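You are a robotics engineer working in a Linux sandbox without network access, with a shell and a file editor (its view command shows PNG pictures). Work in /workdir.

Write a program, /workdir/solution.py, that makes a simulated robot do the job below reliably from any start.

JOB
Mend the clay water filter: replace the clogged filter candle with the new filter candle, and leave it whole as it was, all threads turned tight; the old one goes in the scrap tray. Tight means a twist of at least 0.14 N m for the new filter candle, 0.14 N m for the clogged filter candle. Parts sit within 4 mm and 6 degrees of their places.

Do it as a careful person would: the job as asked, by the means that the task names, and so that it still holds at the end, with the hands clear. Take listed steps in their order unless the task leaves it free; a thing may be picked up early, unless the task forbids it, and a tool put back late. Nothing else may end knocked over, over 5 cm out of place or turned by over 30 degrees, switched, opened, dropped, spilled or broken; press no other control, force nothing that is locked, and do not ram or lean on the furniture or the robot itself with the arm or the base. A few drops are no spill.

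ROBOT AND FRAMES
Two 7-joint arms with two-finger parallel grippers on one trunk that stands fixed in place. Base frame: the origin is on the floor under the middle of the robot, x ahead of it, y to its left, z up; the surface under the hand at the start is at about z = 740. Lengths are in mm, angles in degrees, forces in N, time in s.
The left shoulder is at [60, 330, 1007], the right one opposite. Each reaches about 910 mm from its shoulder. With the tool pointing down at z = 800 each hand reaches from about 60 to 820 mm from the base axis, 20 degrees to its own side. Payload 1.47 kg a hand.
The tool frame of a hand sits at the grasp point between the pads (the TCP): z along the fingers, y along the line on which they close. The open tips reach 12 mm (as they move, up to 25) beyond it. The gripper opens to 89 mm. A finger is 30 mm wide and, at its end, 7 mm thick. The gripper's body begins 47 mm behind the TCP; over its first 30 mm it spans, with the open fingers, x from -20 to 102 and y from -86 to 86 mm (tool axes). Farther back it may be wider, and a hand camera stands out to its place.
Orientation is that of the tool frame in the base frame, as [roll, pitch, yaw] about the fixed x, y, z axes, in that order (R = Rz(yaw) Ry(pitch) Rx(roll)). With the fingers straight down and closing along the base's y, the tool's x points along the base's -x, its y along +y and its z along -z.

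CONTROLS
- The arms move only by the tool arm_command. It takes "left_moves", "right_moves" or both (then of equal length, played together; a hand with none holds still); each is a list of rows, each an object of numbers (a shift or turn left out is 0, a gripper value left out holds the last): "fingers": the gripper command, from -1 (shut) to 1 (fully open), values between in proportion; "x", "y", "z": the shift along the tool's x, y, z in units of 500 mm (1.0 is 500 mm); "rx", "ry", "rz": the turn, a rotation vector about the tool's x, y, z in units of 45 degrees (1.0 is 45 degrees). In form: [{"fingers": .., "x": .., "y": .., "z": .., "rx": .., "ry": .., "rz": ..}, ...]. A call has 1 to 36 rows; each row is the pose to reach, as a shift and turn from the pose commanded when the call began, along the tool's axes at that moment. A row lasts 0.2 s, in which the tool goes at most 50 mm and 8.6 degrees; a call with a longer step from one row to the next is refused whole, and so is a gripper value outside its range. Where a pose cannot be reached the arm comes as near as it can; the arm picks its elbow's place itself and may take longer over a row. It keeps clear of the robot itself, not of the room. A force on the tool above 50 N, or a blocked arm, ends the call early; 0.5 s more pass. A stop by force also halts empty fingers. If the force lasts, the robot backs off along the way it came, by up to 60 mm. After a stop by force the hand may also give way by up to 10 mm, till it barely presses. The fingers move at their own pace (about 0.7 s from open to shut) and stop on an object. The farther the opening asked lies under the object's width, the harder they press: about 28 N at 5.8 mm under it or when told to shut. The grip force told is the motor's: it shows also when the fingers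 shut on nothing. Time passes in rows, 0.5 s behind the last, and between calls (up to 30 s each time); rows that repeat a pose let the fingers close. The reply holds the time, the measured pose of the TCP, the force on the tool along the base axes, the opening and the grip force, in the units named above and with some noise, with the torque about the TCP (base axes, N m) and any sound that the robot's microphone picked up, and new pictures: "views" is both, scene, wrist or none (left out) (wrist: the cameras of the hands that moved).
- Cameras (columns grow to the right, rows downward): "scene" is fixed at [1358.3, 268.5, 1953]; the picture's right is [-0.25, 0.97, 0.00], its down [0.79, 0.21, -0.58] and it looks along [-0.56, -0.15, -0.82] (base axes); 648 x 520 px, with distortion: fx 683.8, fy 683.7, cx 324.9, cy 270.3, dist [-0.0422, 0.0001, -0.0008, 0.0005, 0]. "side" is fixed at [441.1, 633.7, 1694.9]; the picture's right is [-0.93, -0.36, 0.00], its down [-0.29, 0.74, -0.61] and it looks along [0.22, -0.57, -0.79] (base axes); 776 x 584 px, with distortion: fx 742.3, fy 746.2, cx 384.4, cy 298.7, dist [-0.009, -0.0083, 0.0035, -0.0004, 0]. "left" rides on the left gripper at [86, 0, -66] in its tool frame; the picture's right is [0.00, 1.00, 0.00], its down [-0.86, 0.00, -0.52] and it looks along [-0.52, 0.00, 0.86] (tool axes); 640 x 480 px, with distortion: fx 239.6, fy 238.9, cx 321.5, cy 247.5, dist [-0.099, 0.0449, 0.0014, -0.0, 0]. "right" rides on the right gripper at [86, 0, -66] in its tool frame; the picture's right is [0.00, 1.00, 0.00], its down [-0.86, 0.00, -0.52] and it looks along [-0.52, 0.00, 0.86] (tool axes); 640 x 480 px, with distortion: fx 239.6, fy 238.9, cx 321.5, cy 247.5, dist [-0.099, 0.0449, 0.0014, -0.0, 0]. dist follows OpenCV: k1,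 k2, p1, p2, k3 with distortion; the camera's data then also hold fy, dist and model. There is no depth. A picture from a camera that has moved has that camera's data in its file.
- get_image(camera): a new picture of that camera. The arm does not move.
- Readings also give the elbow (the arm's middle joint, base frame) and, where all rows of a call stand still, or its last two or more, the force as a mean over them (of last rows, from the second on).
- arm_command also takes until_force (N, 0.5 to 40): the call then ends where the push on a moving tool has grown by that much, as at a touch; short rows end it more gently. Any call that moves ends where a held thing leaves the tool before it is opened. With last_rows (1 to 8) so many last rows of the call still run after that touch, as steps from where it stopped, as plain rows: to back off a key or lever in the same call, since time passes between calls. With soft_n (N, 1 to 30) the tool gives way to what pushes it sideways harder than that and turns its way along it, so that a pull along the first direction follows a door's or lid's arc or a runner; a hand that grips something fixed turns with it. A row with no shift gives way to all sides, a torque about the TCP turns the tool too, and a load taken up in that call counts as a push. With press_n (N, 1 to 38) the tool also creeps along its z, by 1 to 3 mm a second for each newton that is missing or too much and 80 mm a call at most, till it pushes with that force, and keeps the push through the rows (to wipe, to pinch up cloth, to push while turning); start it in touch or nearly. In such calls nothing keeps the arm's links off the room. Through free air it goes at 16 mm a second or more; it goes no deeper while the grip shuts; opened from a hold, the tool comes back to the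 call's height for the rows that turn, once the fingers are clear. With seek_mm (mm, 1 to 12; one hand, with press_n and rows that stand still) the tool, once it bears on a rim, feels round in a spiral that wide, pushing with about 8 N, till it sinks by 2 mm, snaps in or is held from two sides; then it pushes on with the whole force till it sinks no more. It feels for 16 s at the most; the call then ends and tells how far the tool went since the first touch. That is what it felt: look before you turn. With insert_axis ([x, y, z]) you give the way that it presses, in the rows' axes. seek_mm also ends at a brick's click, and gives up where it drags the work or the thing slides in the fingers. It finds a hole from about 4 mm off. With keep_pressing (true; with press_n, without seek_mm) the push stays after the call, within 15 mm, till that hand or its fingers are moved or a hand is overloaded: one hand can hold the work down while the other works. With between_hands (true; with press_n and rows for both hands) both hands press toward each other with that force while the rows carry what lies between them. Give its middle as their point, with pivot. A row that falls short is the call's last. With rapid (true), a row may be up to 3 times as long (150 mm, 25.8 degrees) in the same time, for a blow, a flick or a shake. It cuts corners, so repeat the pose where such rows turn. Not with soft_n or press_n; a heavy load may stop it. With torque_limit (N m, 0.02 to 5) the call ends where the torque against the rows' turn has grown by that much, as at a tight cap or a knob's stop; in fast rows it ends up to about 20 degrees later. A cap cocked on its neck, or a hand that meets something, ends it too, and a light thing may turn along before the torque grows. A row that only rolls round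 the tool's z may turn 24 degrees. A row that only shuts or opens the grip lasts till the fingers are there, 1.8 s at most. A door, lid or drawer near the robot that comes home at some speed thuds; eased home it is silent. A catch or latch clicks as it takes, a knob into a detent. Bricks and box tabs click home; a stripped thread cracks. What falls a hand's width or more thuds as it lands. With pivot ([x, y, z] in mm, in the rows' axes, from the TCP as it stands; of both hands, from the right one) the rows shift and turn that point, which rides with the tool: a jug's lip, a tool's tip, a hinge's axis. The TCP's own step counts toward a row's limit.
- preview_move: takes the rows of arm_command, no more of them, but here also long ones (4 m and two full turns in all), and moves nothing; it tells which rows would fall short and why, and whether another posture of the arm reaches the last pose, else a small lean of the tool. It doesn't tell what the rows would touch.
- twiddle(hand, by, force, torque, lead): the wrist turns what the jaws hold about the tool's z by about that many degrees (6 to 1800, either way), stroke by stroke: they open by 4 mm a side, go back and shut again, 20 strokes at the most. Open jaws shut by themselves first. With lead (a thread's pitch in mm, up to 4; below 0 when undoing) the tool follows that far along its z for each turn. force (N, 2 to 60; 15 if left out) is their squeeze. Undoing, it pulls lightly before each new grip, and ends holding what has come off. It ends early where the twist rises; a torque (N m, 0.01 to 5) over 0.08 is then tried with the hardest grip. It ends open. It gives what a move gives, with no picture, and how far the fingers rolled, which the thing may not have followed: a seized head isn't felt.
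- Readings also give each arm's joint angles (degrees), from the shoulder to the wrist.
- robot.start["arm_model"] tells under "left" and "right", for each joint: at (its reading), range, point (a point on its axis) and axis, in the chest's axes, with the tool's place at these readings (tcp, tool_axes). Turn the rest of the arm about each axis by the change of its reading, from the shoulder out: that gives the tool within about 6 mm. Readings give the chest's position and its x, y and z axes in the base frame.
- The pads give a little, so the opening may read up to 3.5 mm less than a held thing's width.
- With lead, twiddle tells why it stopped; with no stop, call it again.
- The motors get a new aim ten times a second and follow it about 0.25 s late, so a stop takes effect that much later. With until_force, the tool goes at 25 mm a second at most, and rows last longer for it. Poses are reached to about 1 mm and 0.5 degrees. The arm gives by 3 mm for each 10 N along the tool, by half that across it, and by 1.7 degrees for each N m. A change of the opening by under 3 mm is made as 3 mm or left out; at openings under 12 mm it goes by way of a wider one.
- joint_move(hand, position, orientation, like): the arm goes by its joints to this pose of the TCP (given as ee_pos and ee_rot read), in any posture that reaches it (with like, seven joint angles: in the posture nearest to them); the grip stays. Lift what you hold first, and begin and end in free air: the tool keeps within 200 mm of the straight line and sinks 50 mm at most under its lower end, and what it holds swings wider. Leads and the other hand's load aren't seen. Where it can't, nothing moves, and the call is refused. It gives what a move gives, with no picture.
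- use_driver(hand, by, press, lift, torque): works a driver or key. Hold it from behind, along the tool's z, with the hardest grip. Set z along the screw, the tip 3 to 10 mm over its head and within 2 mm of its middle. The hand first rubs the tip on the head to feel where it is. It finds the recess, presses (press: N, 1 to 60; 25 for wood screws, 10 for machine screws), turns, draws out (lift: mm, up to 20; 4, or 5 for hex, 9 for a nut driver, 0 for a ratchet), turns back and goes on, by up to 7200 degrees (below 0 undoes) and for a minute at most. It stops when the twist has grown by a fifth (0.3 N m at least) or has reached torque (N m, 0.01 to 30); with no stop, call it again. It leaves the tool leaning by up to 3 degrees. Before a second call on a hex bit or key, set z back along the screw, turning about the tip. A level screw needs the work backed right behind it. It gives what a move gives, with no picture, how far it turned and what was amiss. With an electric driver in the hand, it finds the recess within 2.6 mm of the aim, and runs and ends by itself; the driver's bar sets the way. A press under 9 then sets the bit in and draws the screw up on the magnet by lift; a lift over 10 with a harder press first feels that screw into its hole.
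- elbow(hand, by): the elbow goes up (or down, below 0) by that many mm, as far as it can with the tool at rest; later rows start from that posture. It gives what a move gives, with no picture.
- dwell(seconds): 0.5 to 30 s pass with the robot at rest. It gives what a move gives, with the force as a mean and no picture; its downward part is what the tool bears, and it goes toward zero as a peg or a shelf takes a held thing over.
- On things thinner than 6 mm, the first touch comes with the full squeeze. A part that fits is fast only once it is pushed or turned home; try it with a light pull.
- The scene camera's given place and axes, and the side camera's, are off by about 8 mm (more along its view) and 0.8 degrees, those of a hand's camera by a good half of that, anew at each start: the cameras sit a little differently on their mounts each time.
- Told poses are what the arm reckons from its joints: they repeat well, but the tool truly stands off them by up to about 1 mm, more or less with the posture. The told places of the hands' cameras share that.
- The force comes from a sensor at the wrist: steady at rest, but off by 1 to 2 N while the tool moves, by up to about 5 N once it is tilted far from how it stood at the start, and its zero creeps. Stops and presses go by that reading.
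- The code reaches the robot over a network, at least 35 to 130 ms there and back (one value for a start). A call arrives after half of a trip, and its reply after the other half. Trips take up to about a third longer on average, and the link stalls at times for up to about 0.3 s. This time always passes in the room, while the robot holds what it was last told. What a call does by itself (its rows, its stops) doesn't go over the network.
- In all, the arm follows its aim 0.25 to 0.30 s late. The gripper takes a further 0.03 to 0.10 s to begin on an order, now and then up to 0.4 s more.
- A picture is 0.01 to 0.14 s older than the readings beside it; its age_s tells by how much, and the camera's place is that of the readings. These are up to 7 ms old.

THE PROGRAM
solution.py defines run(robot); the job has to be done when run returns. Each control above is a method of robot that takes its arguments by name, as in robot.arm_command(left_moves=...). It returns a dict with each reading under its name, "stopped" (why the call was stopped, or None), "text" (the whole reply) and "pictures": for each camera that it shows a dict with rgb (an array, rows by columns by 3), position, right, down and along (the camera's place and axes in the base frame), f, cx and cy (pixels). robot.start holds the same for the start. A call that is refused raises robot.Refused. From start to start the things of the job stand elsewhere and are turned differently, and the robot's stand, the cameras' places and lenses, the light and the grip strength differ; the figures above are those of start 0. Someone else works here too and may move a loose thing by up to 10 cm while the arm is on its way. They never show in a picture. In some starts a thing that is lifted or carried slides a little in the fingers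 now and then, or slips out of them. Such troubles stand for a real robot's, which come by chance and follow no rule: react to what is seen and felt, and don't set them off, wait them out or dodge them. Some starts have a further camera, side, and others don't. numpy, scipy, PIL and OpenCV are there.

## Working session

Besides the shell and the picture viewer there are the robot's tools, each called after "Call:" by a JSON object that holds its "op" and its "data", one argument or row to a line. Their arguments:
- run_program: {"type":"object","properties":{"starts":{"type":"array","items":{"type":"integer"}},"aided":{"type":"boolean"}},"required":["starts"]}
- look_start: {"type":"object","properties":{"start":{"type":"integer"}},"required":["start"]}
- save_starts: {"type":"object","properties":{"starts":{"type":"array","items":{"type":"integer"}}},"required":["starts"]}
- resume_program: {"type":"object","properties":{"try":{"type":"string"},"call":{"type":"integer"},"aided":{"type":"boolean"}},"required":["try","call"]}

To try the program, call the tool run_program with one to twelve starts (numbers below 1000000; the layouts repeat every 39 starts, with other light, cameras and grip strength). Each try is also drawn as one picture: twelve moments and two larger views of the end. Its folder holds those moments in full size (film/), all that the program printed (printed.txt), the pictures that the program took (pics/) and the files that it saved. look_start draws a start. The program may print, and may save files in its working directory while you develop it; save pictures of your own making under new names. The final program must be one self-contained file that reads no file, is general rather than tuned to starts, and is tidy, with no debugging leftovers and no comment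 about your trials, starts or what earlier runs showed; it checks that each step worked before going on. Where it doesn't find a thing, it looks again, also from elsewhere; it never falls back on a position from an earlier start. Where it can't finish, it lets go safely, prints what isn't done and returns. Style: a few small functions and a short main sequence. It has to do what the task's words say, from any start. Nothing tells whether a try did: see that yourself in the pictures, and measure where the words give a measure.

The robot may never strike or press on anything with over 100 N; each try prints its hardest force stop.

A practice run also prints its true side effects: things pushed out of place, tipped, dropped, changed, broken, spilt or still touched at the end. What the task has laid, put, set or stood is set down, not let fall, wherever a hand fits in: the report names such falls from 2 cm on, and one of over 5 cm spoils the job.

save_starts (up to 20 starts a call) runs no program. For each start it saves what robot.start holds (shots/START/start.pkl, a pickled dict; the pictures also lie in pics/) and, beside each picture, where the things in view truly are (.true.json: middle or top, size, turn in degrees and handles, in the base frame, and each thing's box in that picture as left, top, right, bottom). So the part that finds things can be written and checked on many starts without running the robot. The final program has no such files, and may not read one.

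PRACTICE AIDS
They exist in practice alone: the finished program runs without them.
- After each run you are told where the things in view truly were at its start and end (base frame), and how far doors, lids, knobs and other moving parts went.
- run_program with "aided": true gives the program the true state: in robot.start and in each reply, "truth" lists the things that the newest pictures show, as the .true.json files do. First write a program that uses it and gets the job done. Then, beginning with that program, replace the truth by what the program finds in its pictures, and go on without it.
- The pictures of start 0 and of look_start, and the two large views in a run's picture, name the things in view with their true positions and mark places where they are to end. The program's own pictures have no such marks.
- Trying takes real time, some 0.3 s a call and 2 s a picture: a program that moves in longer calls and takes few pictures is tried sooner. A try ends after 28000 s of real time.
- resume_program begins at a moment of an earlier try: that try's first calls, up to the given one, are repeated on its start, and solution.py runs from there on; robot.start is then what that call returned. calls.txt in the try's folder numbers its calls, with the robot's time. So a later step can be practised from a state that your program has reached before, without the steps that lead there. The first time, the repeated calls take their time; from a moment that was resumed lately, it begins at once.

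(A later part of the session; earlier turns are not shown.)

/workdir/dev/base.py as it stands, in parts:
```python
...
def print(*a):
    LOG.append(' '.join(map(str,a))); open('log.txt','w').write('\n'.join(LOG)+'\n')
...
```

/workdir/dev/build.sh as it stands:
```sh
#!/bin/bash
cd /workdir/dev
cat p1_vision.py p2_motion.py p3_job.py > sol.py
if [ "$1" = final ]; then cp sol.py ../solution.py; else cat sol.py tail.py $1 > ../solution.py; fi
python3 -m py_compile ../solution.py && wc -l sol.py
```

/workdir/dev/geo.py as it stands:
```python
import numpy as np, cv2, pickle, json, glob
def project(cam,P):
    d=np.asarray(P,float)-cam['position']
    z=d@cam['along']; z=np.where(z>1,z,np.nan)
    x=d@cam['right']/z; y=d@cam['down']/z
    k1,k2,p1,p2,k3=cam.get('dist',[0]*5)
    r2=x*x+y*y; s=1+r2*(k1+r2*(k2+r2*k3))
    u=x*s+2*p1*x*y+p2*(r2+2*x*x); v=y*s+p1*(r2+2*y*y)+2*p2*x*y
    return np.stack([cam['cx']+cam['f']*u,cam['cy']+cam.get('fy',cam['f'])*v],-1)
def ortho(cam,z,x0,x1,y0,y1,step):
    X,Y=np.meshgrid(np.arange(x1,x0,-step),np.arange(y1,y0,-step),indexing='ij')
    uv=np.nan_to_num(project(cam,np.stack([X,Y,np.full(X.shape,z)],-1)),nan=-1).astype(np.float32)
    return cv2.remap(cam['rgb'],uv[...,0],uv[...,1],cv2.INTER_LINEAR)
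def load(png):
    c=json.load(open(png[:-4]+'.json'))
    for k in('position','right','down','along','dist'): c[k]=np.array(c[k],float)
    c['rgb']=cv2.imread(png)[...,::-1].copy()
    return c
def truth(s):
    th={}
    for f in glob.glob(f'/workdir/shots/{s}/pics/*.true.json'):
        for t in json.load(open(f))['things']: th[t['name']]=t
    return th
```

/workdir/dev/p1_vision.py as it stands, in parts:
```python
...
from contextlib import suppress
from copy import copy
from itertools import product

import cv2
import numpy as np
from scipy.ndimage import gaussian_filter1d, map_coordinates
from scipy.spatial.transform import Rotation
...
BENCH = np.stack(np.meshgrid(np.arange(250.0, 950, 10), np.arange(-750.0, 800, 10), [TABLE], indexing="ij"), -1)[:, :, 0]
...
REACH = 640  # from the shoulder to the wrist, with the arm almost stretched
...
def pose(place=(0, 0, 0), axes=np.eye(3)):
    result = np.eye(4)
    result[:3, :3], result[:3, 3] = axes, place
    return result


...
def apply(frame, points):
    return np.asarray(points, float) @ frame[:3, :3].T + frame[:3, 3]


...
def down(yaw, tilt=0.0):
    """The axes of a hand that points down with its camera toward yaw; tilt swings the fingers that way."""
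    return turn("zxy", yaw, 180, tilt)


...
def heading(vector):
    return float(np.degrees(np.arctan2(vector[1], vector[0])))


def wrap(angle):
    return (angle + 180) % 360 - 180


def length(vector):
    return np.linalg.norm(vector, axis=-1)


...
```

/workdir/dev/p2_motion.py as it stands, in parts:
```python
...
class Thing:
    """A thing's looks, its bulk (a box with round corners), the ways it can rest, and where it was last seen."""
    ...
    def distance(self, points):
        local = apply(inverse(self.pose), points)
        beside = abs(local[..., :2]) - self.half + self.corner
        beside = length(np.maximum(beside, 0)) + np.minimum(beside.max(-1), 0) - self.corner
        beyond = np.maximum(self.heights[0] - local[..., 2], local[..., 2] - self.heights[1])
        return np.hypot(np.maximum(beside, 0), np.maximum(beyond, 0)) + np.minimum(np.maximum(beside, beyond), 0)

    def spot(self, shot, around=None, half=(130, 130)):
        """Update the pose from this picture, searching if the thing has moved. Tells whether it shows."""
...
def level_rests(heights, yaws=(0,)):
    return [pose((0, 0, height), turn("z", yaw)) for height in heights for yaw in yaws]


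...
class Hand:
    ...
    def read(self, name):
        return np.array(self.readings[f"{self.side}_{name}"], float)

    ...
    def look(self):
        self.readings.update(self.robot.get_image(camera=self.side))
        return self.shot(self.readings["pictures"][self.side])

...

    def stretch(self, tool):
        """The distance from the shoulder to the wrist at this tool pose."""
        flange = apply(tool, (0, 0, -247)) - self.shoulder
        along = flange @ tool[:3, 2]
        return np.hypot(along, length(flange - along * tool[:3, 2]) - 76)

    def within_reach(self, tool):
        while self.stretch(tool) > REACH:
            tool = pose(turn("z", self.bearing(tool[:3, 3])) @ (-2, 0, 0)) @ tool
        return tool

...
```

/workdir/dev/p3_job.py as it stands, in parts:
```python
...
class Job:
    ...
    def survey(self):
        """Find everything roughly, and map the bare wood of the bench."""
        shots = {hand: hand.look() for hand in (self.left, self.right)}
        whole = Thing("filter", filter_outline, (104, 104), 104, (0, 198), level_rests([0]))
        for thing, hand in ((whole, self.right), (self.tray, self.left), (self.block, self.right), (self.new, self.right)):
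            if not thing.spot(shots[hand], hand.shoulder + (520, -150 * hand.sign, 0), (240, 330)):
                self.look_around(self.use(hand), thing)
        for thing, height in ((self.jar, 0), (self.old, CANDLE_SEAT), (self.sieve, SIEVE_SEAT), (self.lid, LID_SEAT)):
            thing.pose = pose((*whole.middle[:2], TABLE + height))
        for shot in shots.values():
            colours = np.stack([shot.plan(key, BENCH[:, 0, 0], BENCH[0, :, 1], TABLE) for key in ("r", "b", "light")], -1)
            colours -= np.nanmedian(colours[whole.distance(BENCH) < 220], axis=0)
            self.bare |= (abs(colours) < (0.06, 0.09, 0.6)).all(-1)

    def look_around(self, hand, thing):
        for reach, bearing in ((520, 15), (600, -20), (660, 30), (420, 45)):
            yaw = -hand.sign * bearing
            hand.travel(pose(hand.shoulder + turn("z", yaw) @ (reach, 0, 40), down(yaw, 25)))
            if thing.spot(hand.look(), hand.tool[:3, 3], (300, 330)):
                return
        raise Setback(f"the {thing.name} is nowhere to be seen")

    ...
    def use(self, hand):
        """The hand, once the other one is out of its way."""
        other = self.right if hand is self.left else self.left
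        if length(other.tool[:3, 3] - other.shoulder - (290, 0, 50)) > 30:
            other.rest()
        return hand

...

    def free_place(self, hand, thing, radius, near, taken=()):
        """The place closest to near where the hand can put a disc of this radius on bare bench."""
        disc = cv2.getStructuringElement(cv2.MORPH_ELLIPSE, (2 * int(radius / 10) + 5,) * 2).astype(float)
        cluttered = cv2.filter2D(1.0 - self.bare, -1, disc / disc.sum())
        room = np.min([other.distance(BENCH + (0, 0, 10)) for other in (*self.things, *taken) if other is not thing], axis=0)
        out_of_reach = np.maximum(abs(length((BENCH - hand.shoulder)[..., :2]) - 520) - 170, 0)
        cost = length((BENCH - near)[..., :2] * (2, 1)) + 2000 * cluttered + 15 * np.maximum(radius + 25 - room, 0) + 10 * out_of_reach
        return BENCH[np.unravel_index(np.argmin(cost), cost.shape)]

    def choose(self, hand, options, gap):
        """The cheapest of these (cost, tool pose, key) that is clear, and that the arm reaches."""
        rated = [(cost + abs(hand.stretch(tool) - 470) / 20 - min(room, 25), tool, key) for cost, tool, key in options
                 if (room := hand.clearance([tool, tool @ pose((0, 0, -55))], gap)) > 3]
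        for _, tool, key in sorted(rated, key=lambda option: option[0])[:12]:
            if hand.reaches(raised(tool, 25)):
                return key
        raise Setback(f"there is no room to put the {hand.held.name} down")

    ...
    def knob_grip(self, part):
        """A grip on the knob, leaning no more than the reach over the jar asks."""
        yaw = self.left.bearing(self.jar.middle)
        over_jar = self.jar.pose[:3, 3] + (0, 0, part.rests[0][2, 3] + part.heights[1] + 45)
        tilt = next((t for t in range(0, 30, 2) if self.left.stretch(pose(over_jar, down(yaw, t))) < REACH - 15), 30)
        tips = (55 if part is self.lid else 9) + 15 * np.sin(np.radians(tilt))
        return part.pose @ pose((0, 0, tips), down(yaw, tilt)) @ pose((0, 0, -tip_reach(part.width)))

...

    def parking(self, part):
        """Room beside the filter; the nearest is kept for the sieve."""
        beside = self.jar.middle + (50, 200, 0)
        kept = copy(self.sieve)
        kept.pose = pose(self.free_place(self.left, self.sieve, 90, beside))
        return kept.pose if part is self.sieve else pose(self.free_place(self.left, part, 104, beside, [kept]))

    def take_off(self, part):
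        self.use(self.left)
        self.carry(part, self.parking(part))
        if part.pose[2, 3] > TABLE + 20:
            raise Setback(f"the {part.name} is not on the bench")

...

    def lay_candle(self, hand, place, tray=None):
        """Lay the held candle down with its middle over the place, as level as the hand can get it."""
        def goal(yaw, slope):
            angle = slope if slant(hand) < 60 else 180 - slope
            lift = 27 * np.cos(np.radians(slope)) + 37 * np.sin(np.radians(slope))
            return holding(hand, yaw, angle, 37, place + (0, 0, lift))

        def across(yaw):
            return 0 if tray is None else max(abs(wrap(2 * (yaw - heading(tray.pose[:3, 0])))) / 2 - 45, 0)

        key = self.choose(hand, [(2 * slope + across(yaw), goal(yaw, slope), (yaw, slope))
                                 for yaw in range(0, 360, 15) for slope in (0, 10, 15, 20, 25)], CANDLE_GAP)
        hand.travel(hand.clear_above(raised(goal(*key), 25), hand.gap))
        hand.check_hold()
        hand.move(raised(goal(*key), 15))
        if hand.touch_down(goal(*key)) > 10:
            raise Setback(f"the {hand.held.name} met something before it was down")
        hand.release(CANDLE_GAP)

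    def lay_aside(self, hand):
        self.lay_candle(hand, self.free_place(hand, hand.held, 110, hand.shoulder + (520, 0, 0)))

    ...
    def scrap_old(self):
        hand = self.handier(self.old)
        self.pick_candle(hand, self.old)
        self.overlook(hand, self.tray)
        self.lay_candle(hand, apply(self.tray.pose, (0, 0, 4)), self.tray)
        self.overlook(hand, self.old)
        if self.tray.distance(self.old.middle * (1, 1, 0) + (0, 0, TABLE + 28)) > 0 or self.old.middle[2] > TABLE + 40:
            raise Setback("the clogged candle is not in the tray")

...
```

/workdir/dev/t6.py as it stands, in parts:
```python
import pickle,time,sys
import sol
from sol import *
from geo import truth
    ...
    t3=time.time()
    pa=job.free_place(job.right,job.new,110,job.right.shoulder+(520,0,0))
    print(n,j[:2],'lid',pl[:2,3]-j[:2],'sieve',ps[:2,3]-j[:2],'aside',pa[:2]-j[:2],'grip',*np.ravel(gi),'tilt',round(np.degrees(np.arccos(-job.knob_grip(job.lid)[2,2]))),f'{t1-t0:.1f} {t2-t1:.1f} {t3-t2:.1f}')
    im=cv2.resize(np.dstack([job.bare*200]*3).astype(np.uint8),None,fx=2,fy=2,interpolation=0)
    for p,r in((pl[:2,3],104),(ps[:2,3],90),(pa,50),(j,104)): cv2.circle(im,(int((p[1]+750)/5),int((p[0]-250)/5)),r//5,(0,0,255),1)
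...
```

```bash
cd /workdir/dev; sed -i 's/np.arccos(-job.knob_grip(job.lid)\[2,2\])/np.arccos(min(1,-job.knob_grip(job.lid)[2,2]))/' t6.py; python3 t6.py
```

```text
0 [624.4 -53.7] lid [105.6 443.7] sieve [ 75.6 223.7] aside [ -44.4 -486.3] grip 20.0 60.0 770.0 0.0 8.7 tilt 6 1.9 0.0 0.1
1 [571.7  -6.4] lid [ 68.3 436.4] sieve [ 78.3 216.4] aside [  88.3 -453.6] grip 20.0 63.0 779.0 -15.0 8.8 tilt 0 1.6 0.0 0.1
2 [621.2 -54.7] lid [ 48.8 464.7] sieve [ 78.8 244.7] aside [ -61.2 -465.3] grip 20.0 60.0 770.0 0.0 8.7 tilt 6 1.7 0.0 0.1
3 [621.4 -55.2] lid [108.6 485.2] sieve [ 78.6 265.2] aside [  78.6 -514.8] grip 180.0 50.0 771.0 0.0 9.4 tilt 6 1.9 0.0 0.1
4 [625.3  -4.6] lid [ 94.7 444.6] sieve [ 74.7 224.6] aside [ -35.3 -505.4] grip 20.0 60.0 770.0 0.0 8.7 tilt 0 1.9 0.0 0.2
5 [573.9  -2.2] lid [ 66.1 442.2] sieve [ 76.1 222.2] aside [   6.1 -507.8] grip 20.0 60.0 770.0 0.0 8.7 tilt 0 1.9 0.0 0.1
6 [620.8  -4.4] lid [ 49.2 444.4] sieve [ 79.2 224.4] aside [ -40.8 -495.6] grip 10.0 51.0 771.0 0.0 9.6 tilt 0 1.9 0.0 0.1
7 [569.3  45.6] lid [ 80.7 444.4] sieve [ 80.7 224.4] aside [  60.7 -485.6] grip 20.0 63.0 772.0 0.0 9.8 tilt 0 1.8 0.0 0.1
8 [578.  -50.1] lid [ 52.  440.1] sieve [ 72.  220.1] aside [  42.  -509.9] grip 20.0 60.0 770.0 0.0 8.7 tilt 0 1.9 0.0 0.1
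9 [575.1  46.2] lid [ 94.9 443.8] sieve [ 74.9 223.8] aside [  34.9 -486.2] grip 20.0 60.0 770.0 0.0 8.8 tilt 0 1.8 0.0 0.1
10 [574.1  -3.5] lid [105.9 443.5] sieve [ 75.9 223.5] aside [  85.9 -456.5] grip 20.0 60.0 770.0 0.0 8.7 tilt 0 1.8 0.0 0.1
11 [572.4  46.4] lid [127.6 473.6] sieve [ 77.6 253.6] aside [ -22.4 -506.4] grip 20.0 60.0 770.0 0.0 8.8 tilt 0 1.8 0.0 0.1
12 [575.4  -4.8] lid [ 94.6 444.8] sieve [ 74.6 224.8] aside [  44.6 -445.2] grip 20.0 60.0 770.0 0.0 8.7 tilt 0 1.9 0.0 0.1
13 [572.9  -4.1] lid [ 17.1 424.1] sieve [ 77.1 214.1] aside [  87.1 -475.9] grip 20.0 63.0 779.0 -15.0 8.8 tilt 0 1.8 0.0 0.2
14 [623.6  41.1] lid [106.4 448.9] sieve [ 76.4 228.9] aside [  76.4 -511.1] grip 20.0 60.0 770.0 0.0 8.7 tilt 0 2.1 0.0 0.2
15 [572.9  -4.6] lid [107.1 444.6] sieve [ 77.1 224.6] aside [  87.1 -505.4] grip 180.0 58.0 775.0 -15.0 7.7 tilt 0 2.0 0.0 0.2
16 [575.7  -6.8] lid [ 94.3 446.8] sieve [ 74.3 226.8] aside [  84.3 -463.2] grip 20.0 60.0 770.0 0.0 8.7 tilt 0 1.9 0.0 0.2
17 [573.3  -0.4] lid [ 86.7 430.4] sieve [ 76.7 210.4] aside [  86.7 -459.6] grip 20.0 60.0 770.0 0.0 8.7 tilt 0 1.9 0.0 0.2
18 [ 577.4 -102. ] lid [ 92.6 442. ] sieve [ 72.6 222. ] aside [  82.6 -508. ] grip 20.0 60.0 770.0 0.0 8.8 tilt 4 2.1 0.0 0.2
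19 [570.4  44.4] lid [ 89.6 445.6] sieve [ 79.6 225.6] aside [  79.6 -284.4] grip 20.0 60.0 770.0 0.0 8.8 tilt 0 1.8 0.0 0.1
20 [674.6 -53.4] lid [ -4.6 523.4] sieve [ 65.4 313.4] aside [ -84.6 -516.6] grip 180.0 35.0 774.0 0.0 11.1 tilt 14 1.9 0.0 0.2
21 [ 621.8 -102.8] lid [ 58.2 452.8] sieve [ 78.2 232.8] aside [  -1.8 -507.2] grip 190.0 49.0 771.0 0.0 4.9 tilt 12 2.0 0.0 0.1
22 [674.6 -51.5] lid [-74.6 531.5] sieve [ 65.4 361.5] aside [ -84.6 -458.5] grip 0.0 58.0 771.0 0.0 12.0 tilt 14 2.0 0.0 0.2
23 [573.6  -5.2] lid [ 96.4 475.2] sieve [ 76.4 255.2] aside [  56.4 -514.8] grip 20.0 60.0 770.0 0.0 8.7 tilt 0 2.0 0.0 0.2
24 [574.1  -3. ] lid [ 75.9 443. ] sieve [ 75.9 223. ] aside [ -14.1 -507. ] grip 20.0 63.0 779.0 15.0 8.7 tilt 0 2.1 0.0 0.2
25 [623.1 -53.3] lid [ 56.9 433.3] sieve [ 76.9 213.3] aside [ -83.1 -486.7] grip 180.0 58.0 769.0 0.0 8.1 tilt 6 2.0 0.0 0.2
26 [573.7  -4.7] lid [ 76.3 204.7] sieve [ 16.3 414.7] aside [ -33.7 -515.3] grip 20.0 60.0 770.0 0.0 8.7 tilt 0 2.0 0.0 0.2
27 [621.7 -55.3] lid [ 88.3 445.3] sieve [ 78.3 225.3] aside [  58.3 -504.7] grip 20.0 52.0 771.0 0.0 9.0 tilt 6 1.9 0.0 0.2
28 FAIL AttributeError("'Fake' object has no attribute 'arm_command'")
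29 [571.9  45.8] lid [ -1.9 434.2] sieve [ 78.1 224.2] aside [  18.1 -505.8] grip 20.0 60.0 770.0 0.0 8.8 tilt 0 1.9 0.0 0.2
30 [575.7  -4.7] lid [ 34.3 444.7] sieve [ 74.3 224.7] aside [  84.3 -285.3] grip 20.0 60.0 770.0 0.0 8.9 tilt 0 1.9 0.0 0.2
31 [575.8  -4.5] lid [ -5.8 434.5] sieve [ 74.2 224.5] aside [ -15.8 -445.5] grip 20.0 60.0 770.0 0.0 8.8 tilt 0 2.0 0.0 0.1
32 [625.4  49. ] lid [ 44.6 441. ] sieve [ 74.6 221. ] aside [ -45.4 -489. ] grip 10.0 60.0 768.0 0.0 7.5 tilt 0 1.9 0.0 0.1
33 [667.2 -56.8] lid [-87.2 546.8] sieve [ 52.8 376.8] aside [ -77.2 -433.2] grip 20.0 60.0 770.0 0.0 8.7 tilt 14 1.9 0.0 0.2
34 [625.9 -53.2] lid [-105.9  533.2] sieve [ 44.1 373.2] aside [ -25.9 -486.8] grip 20.0 60.0 770.0 0.0 8.7 tilt 6 2.0 0.0 0.2
35 [ 676.2 -104.6] lid [-116.2  554.6] sieve [ 33.8 394.6] aside [ -86.2 -435.4] grip 10.0 51.0 771.0 0.0 10.4 tilt 22 2.1 0.0 0.1
36 [ 673.3 -101.8] lid [-23.3 521.8] sieve [ 66.7 321.8] aside [ -83.3 -548.2] grip 20.0 60.0 770.0 0.0 8.7 tilt 20 1.9 0.0 0.1
37 FAIL AttributeError("'Fake' object has no attribute 'arm_command'")
38 [624.6  -3. ] lid [ 55.4 453. ] sieve [ 75.4 233. ] aside [ -64.6 -497. ] grip 180.0 35.0 771.0 0.0 5.1 tilt 0 1.9 0.0 0.2
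39 [626.3 -54.3] lid [ 83.7 434.3] sieve [ 73.7 214.3] aside [  23.7 -505.7] grip 20.0 60.0 770.0 0.0 8.7 tilt 6 2.0 0.0 0.2
```

View /workdir/dev/z.png

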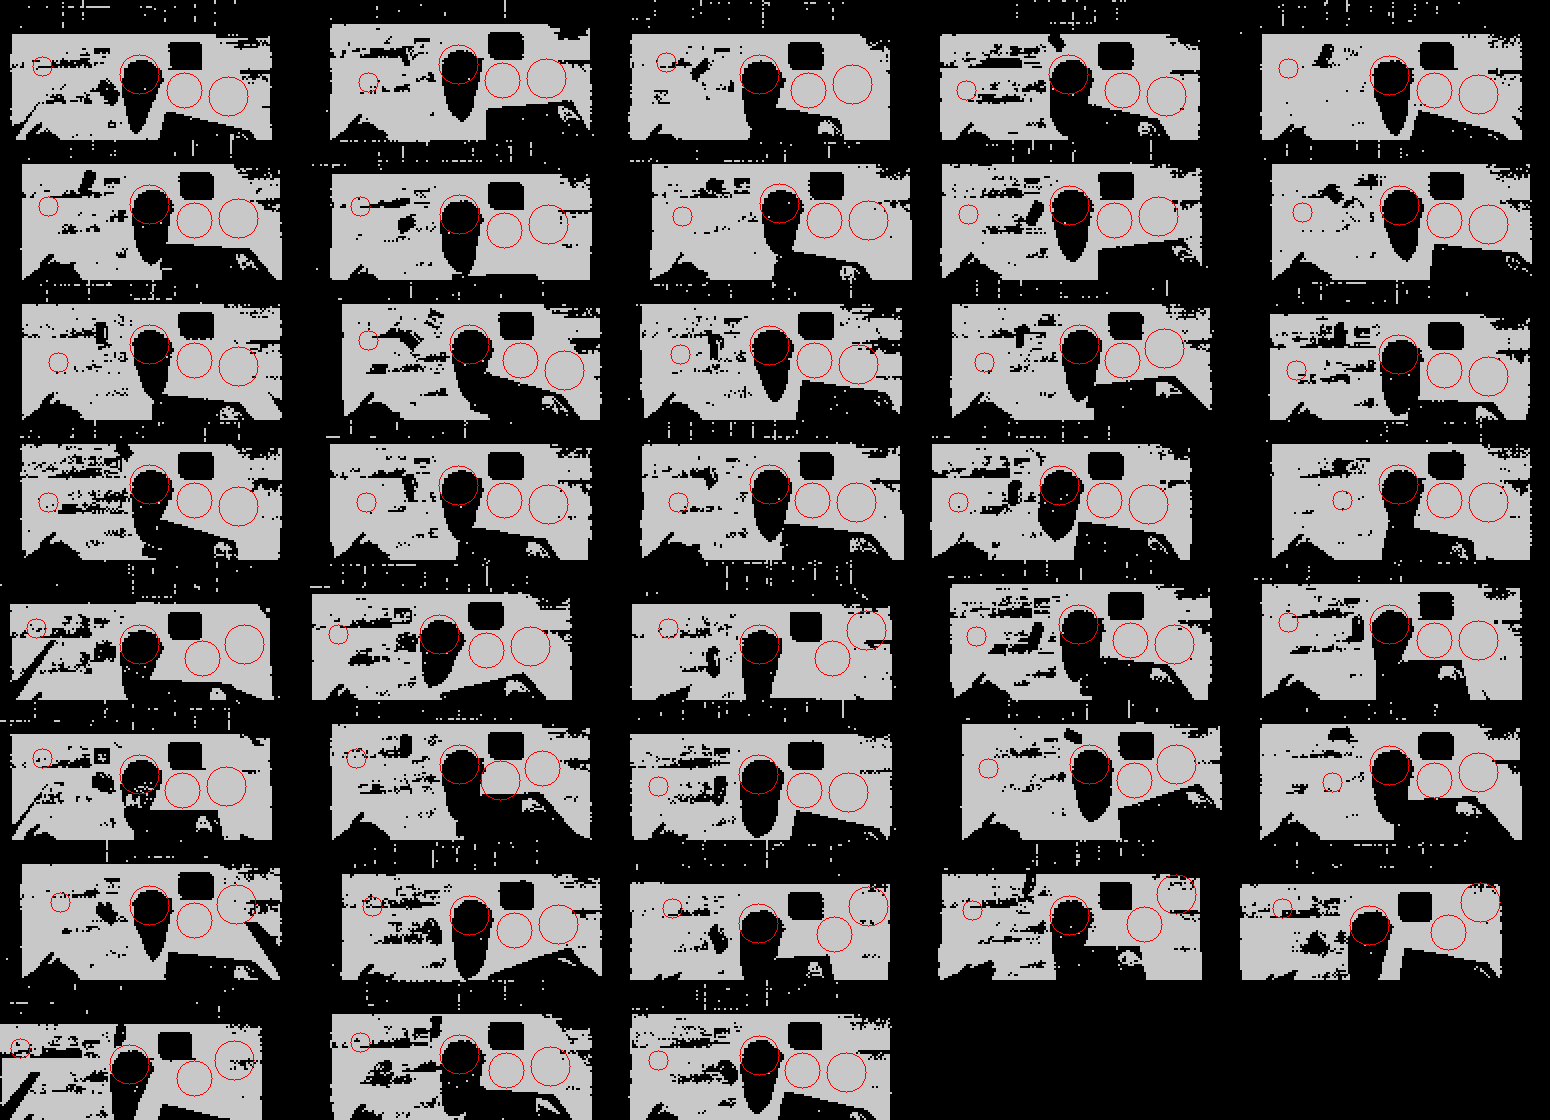

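```bash
cd /workdir/dev; python3 - <<'E'
def sub(f,*pairs):
    s=open(f).read()
    for a,b in pairs:
        assert s.count(a)==1,(a,s.count(a))
        s=s.replace(a,b)
    open(f,'w').write(s)
open('ed.py','w').write('''def sub(f,*pairs):
    s=open('/workdir/dev/'+f).read()
    for a,b in pairs:
        assert s.count(a)==1,(a,s.count(a))
        s=s.replace(a,b)
    open('/workdir/dev/'+f,'w').write(s)
def between(f,a,b,new):
    s=open('/workdir/dev/'+f).read()
    assert s.count(a)==1,(a,s.count(a))
    i=s.index(a); j=s.index(b,i) if b else len(s)
    open('/workdir/dev/'+f,'w').write(s[:i]+new+s[j:])
''')
from ed import *
sub('p1_vision.py',('from scipy.ndimage import gaussian_filter1d, map_coordinates','from scipy.ndimage import distance_transform_edt, gaussian_filter1d, map_coordinates, median_filter'),('import cv2\n',''))
between('p2_motion.py','    def stretch(self','    def within_reach','''    def stretch(self, tool, shift=0.0):
        """The distance from the shoulder to the wrist at this tool pose."""
        flange = apply(tool, (0, 0, -247)) + shift - self.shoulder
        return np.hypot(flange @ tool[:3, 2], length(flange @ tool[:3, :2]) - 76)

''')
between('p3_job.py','    def free_place(','    def choose(','''    def free_place(self, hand, thing, radius, near, taken=()):
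        """The place closest to near where a disc of this radius finds bare bench, within the hand's reach."""
        others = [other.distance(BENCH + (0, 0, 10)) for other in (*self.things, *taken) if other is not thing]
        room = np.min([10 * distance_transform_edt(np.pad(median_filter(self.bare, 5), 1))[1:-1, 1:-1] - 5, *others], axis=0)
        tool = pose((0, 0, 130), self.knob_grip(thing)[:3, :3] if thing in (self.lid, self.sieve) else down(0))
        strain = np.maximum(hand.stretch(tool, BENCH) - REACH + 10, 0)
        cost = length((BENCH - near)[..., :2] * (2, 1)) + np.maximum(radius + 35 - room, 0) ** 2 + strain ** 2
        return BENCH[np.unravel_index(np.argmin(cost), cost.shape)]

''')
between('p3_job.py','        shots = {hand','        for thing, height in','''        shots = [self.right.look(), self.left.look()]
        whole = Thing("filter", filter_outline, (104, 104), 104, (0, 198), level_rests([0]))
        for thing, hand in ((whole, self.right), (self.tray, self.left), (self.block, self.right), (self.new, self.right)):
            if not any(thing.spot(shot, hand.shoulder + (520, -150 * hand.sign, 0), (240, 330)) for shot in shots[::-hand.sign]):
                self.look_around(self.use(hand), thing)
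''')
sub('p3_job.py',('for shot in shots.values():','for shot in shots:'),
('''    def lay_candle(self, hand, place, tray=None):
        """Lay the held candle down with its middle over the place, as level as the hand can get it."""''','''    def lay_candle(self, hand, place, direction):
        """Lay the held candle down at the place, roughly along the direction, as level as the hand can get it."""'''),
('return 0 if tray is None else max(abs(wrap(2 * (yaw - heading(tray.pose[:3, 0])))) / 2 - 45, 0)','return max(abs(wrap(2 * (yaw - direction))) / 2 - 40, 0)'),
('''        self.lay_candle(hand, self.free_place(hand, hand.held, 110, hand.shoulder + (520, 0, 0)))''','''        place = self.free_place(hand, hand.held, 60, self.jar.middle + (0, 270 * hand.sign, 0))
        self.lay_candle(hand, place, heading(place - self.jar.middle) + 90)'''),
('(0, 0, 4)), self.tray)','(0, 0, 4)), heading(self.tray.pose[:3, 0]))'),
('tips = (55 if','tips = (54 if'))
sub('t6.py',('job.free_place(job.right,job.new,110,job.right.shoulder+(520,0,0))','job.free_place(job.right,job.new,60,j-(0,270,0))'),('import sol\n','import sol,cv2\n'),('[job.bare*200]','[median_filter(job.bare,5)*200]'),
("print(n,j[:2],'lid'","if n in(20,22,26,28,33,34,35,36): print(n,j[:2],'lid'"))
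E
./build.sh; python3 t6.py
```

```text
935 sol.py
20 [674.6 -53.4] lid [-84.6 523.4] sieve [ 65.4 353.4] aside [ -94.6 -546.6] grip 180.0 35.0 774.0 0.0 11.1 tilt 14 2.0 0.0 0.1
22 [674.6 -51.5] lid [ 95.4 441.5] sieve [105.4 211.5] aside [  45.4 -368.5] grip 0.0 58.0 771.0 0.0 12.0 tilt 14 2.1 0.0 0.2
26 [573.7  -4.7] lid [146.3 554.7] sieve [-63.7 434.7] aside [  -3.7 -465.3] grip 20.0 60.0 770.0 0.0 8.7 tilt 0 2.1 0.0 0.2
28 [622.3 104.2] lid [ 87.7 185.8] sieve [ 27.7 405.8] aside [  57.7 -344.2] grip 20.0 63.0 779.0 -15.0 8.8 tilt 0 2.4 0.0 0.2
33 [667.2 -56.8] lid [-77.2 546.8] sieve [122.8 456.8] aside [  52.8 -373.2] grip 20.0 60.0 770.0 0.0 8.7 tilt 14 2.0 0.0 0.2
34 [625.9 -53.2] lid [134.1 553.2] sieve [-65.9 433.2] aside [  54.1 -406.8] grip 20.0 60.0 770.0 0.0 8.7 tilt 6 2.1 0.0 0.2
35 [ 676.2 -104.6] lid [-96.2 564.6] sieve [ 33.8 394.6] aside [  53.8 -425.4] grip 10.0 51.0 771.0 0.0 10.4 tilt 22 2.0 0.0 0.1
36 [ 673.3 -101.8] lid [136.7 531.8] sieve [ 96.7 311.8] aside [  46.7 -378.2] grip 20.0 60.0 770.0 0.0 8.7 tilt 20 2.0 0.0 0.2
```

View /workdir/dev/z.png

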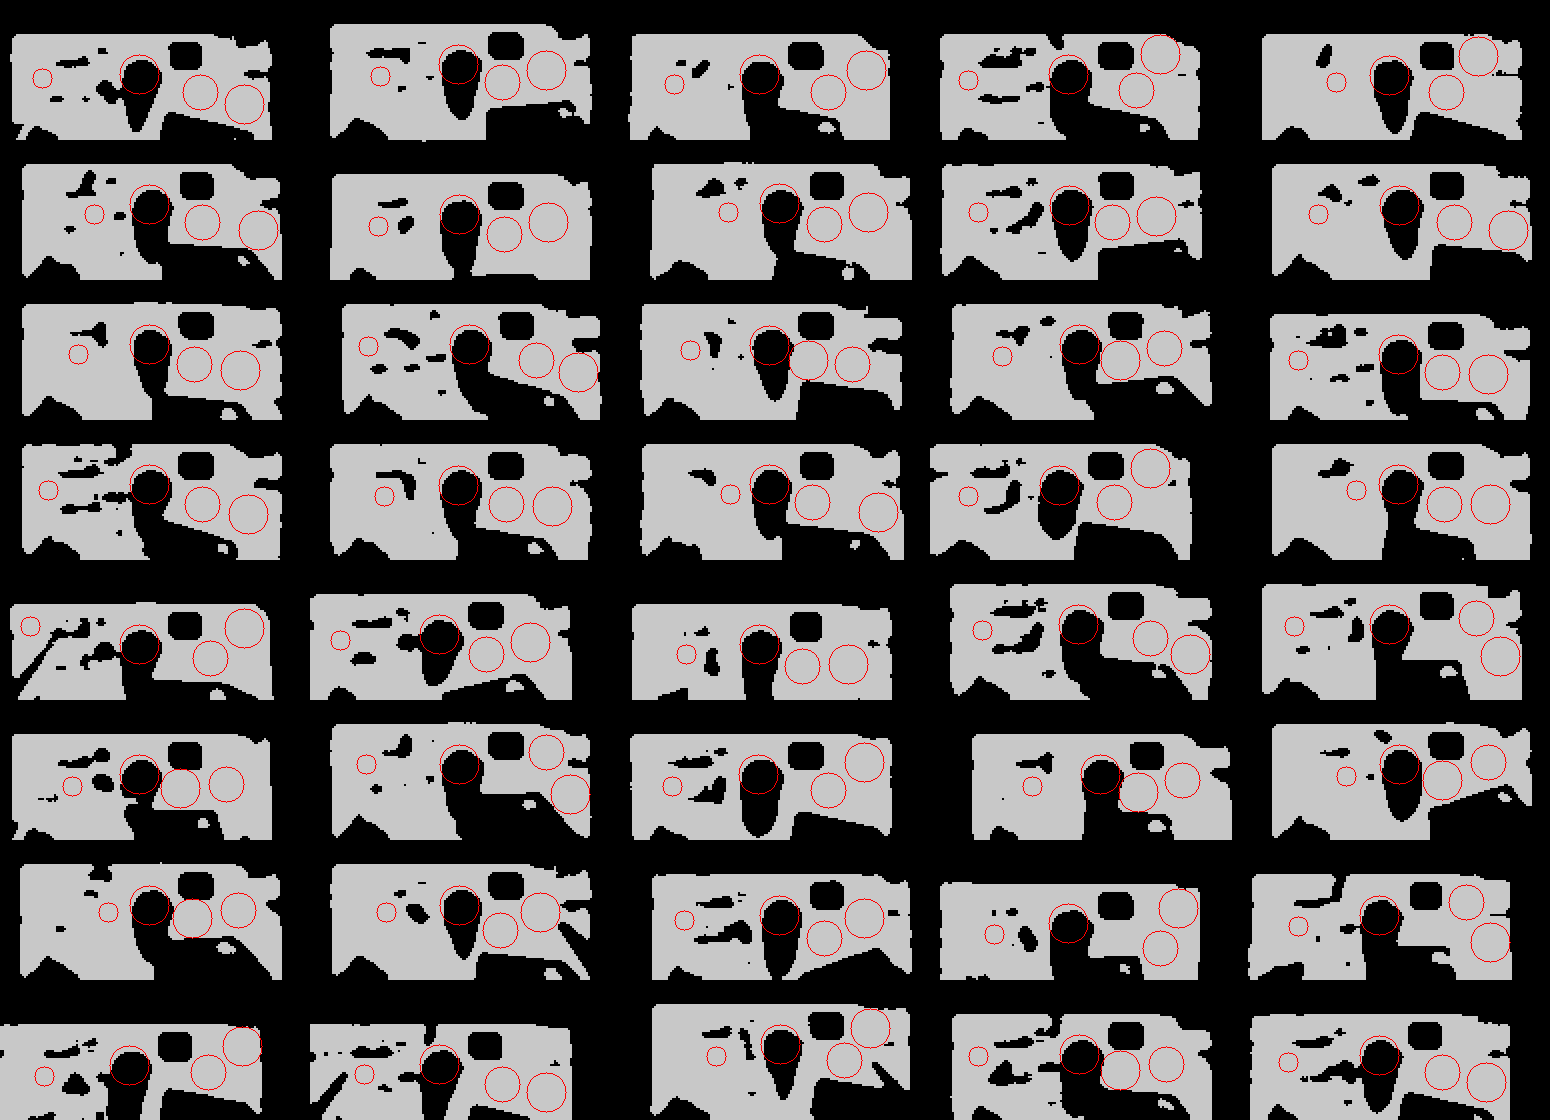

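```bash
cd /workdir/dev; python3 - <<'E'
from ed import *
between('p3_job.py','    def free_place(','    def choose(','''    def free_places(self, hand, thing, radius):
        """Places beside the filter for a disc of this radius, best first, and what speaks against each."""
        bare = 10 * distance_transform_edt(np.pad(median_filter(self.bare, 5), 1))[1:-1, 1:-1] - 5
        room = np.min([bare] + [other.distance(BENCH + (0, 0, 10)) for other in self.things if other is not thing], axis=0)
        tool = pose((0, 0, 130), self.knob_grip(thing)[:3, :3] if thing in (self.lid, self.sieve) else down(0))
        cost = length((BENCH - self.jar.middle - (50, 250 * hand.sign, 0)) * (1, 0.5, 0))
        cost += np.maximum(radius + 28 - room, 0) ** 2 + np.maximum(hand.stretch(tool, BENCH) - REACH + 10, 0) ** 2
        best = np.argsort(cost, axis=None)[:1200]
        return BENCH.reshape(-1, 3)[best], cost.ravel()[best]

''')
between('p3_job.py','    def parking(','    def take_off(','''    def parking(self, part):
        """Where to set the part down; the lid leaves room for the sieve."""
        places, costs = self.free_places(self.left, part, part.corner)
        if part is self.lid:
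            others, further = self.free_places(self.left, self.sieve, self.sieve.corner)
            overlap = np.maximum(part.corner + self.sieve.corner + 28 - length(places[:, None] - others), 0)
            costs = costs + np.min(further + overlap ** 2, axis=1)
        return pose(places[np.argmin(costs)])

''')
sub('p3_job.py',('self.free_place(hand, hand.held, 60, self.jar.middle + (0, 270 * hand.sign, 0))','self.free_places(hand, hand.held, 60)[0][0]'))
sub('p1_vision.py',('from copy import copy\n',''))
sub('t6.py',('job.free_place(job.right,job.new,60,j-(0,270,0))','job.free_places(job.right,job.new,60)[0][0]'))
E
./build.sh; python3 t6.py
```

```text
937 sol.py
20 [674.6 -53.4] lid [-74.6 513.4] sieve [ 65.4 343.4] aside [ -44.6 -546.6] grip 180.0 35.0 774.0 0.0 11.1 tilt 14 1.7 0.1 0.1
22 [674.6 -51.5] lid [ 35.4 411.5] sieve [105.4 201.5] aside [  45.4 -368.5] grip 0.0 58.0 771.0 0.0 12.0 tilt 14 1.6 0.1 0.1
26 [573.7  -4.7] lid [-63.7 434.7] sieve [116.3 544.7] aside [  36.3 -345.3] grip 20.0 60.0 770.0 0.0 8.7 tilt 0 1.5 0.1 0.1
28 [622.3 104.2] lid [ 57.7 425.8] sieve [ 77.7 215.8] aside [  57.7 -204.2] grip 20.0 63.0 779.0 -15.0 8.8 tilt 0 1.9 0.1 0.1
33 [667.2 -56.8] lid [132.8 476.8] sieve [-87.2 436.8] aside [  42.8 -353.2] grip 20.0 60.0 770.0 0.0 8.7 tilt 14 1.7 0.1 0.1
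34 [625.9 -53.2] lid [144.1 483.2] sieve [-75.9 433.2] aside [  54.1 -396.8] grip 20.0 60.0 770.0 0.0 8.7 tilt 6 1.5 0.1 0.1
35 [ 676.2 -104.6] lid [-96.2 424.6] sieve [ 63.8 554.6] aside [  53.8 -415.4] grip 10.0 51.0 771.0 0.0 10.4 tilt 22 1.5 0.1 0.1
36 [ 673.3 -101.8] lid [ 96.7 451.8] sieve [ 86.7 231.8] aside [  46.7 -378.2] grip 20.0 60.0 770.0 0.0 8.7 tilt 20 1.4 0.1 0.1
```

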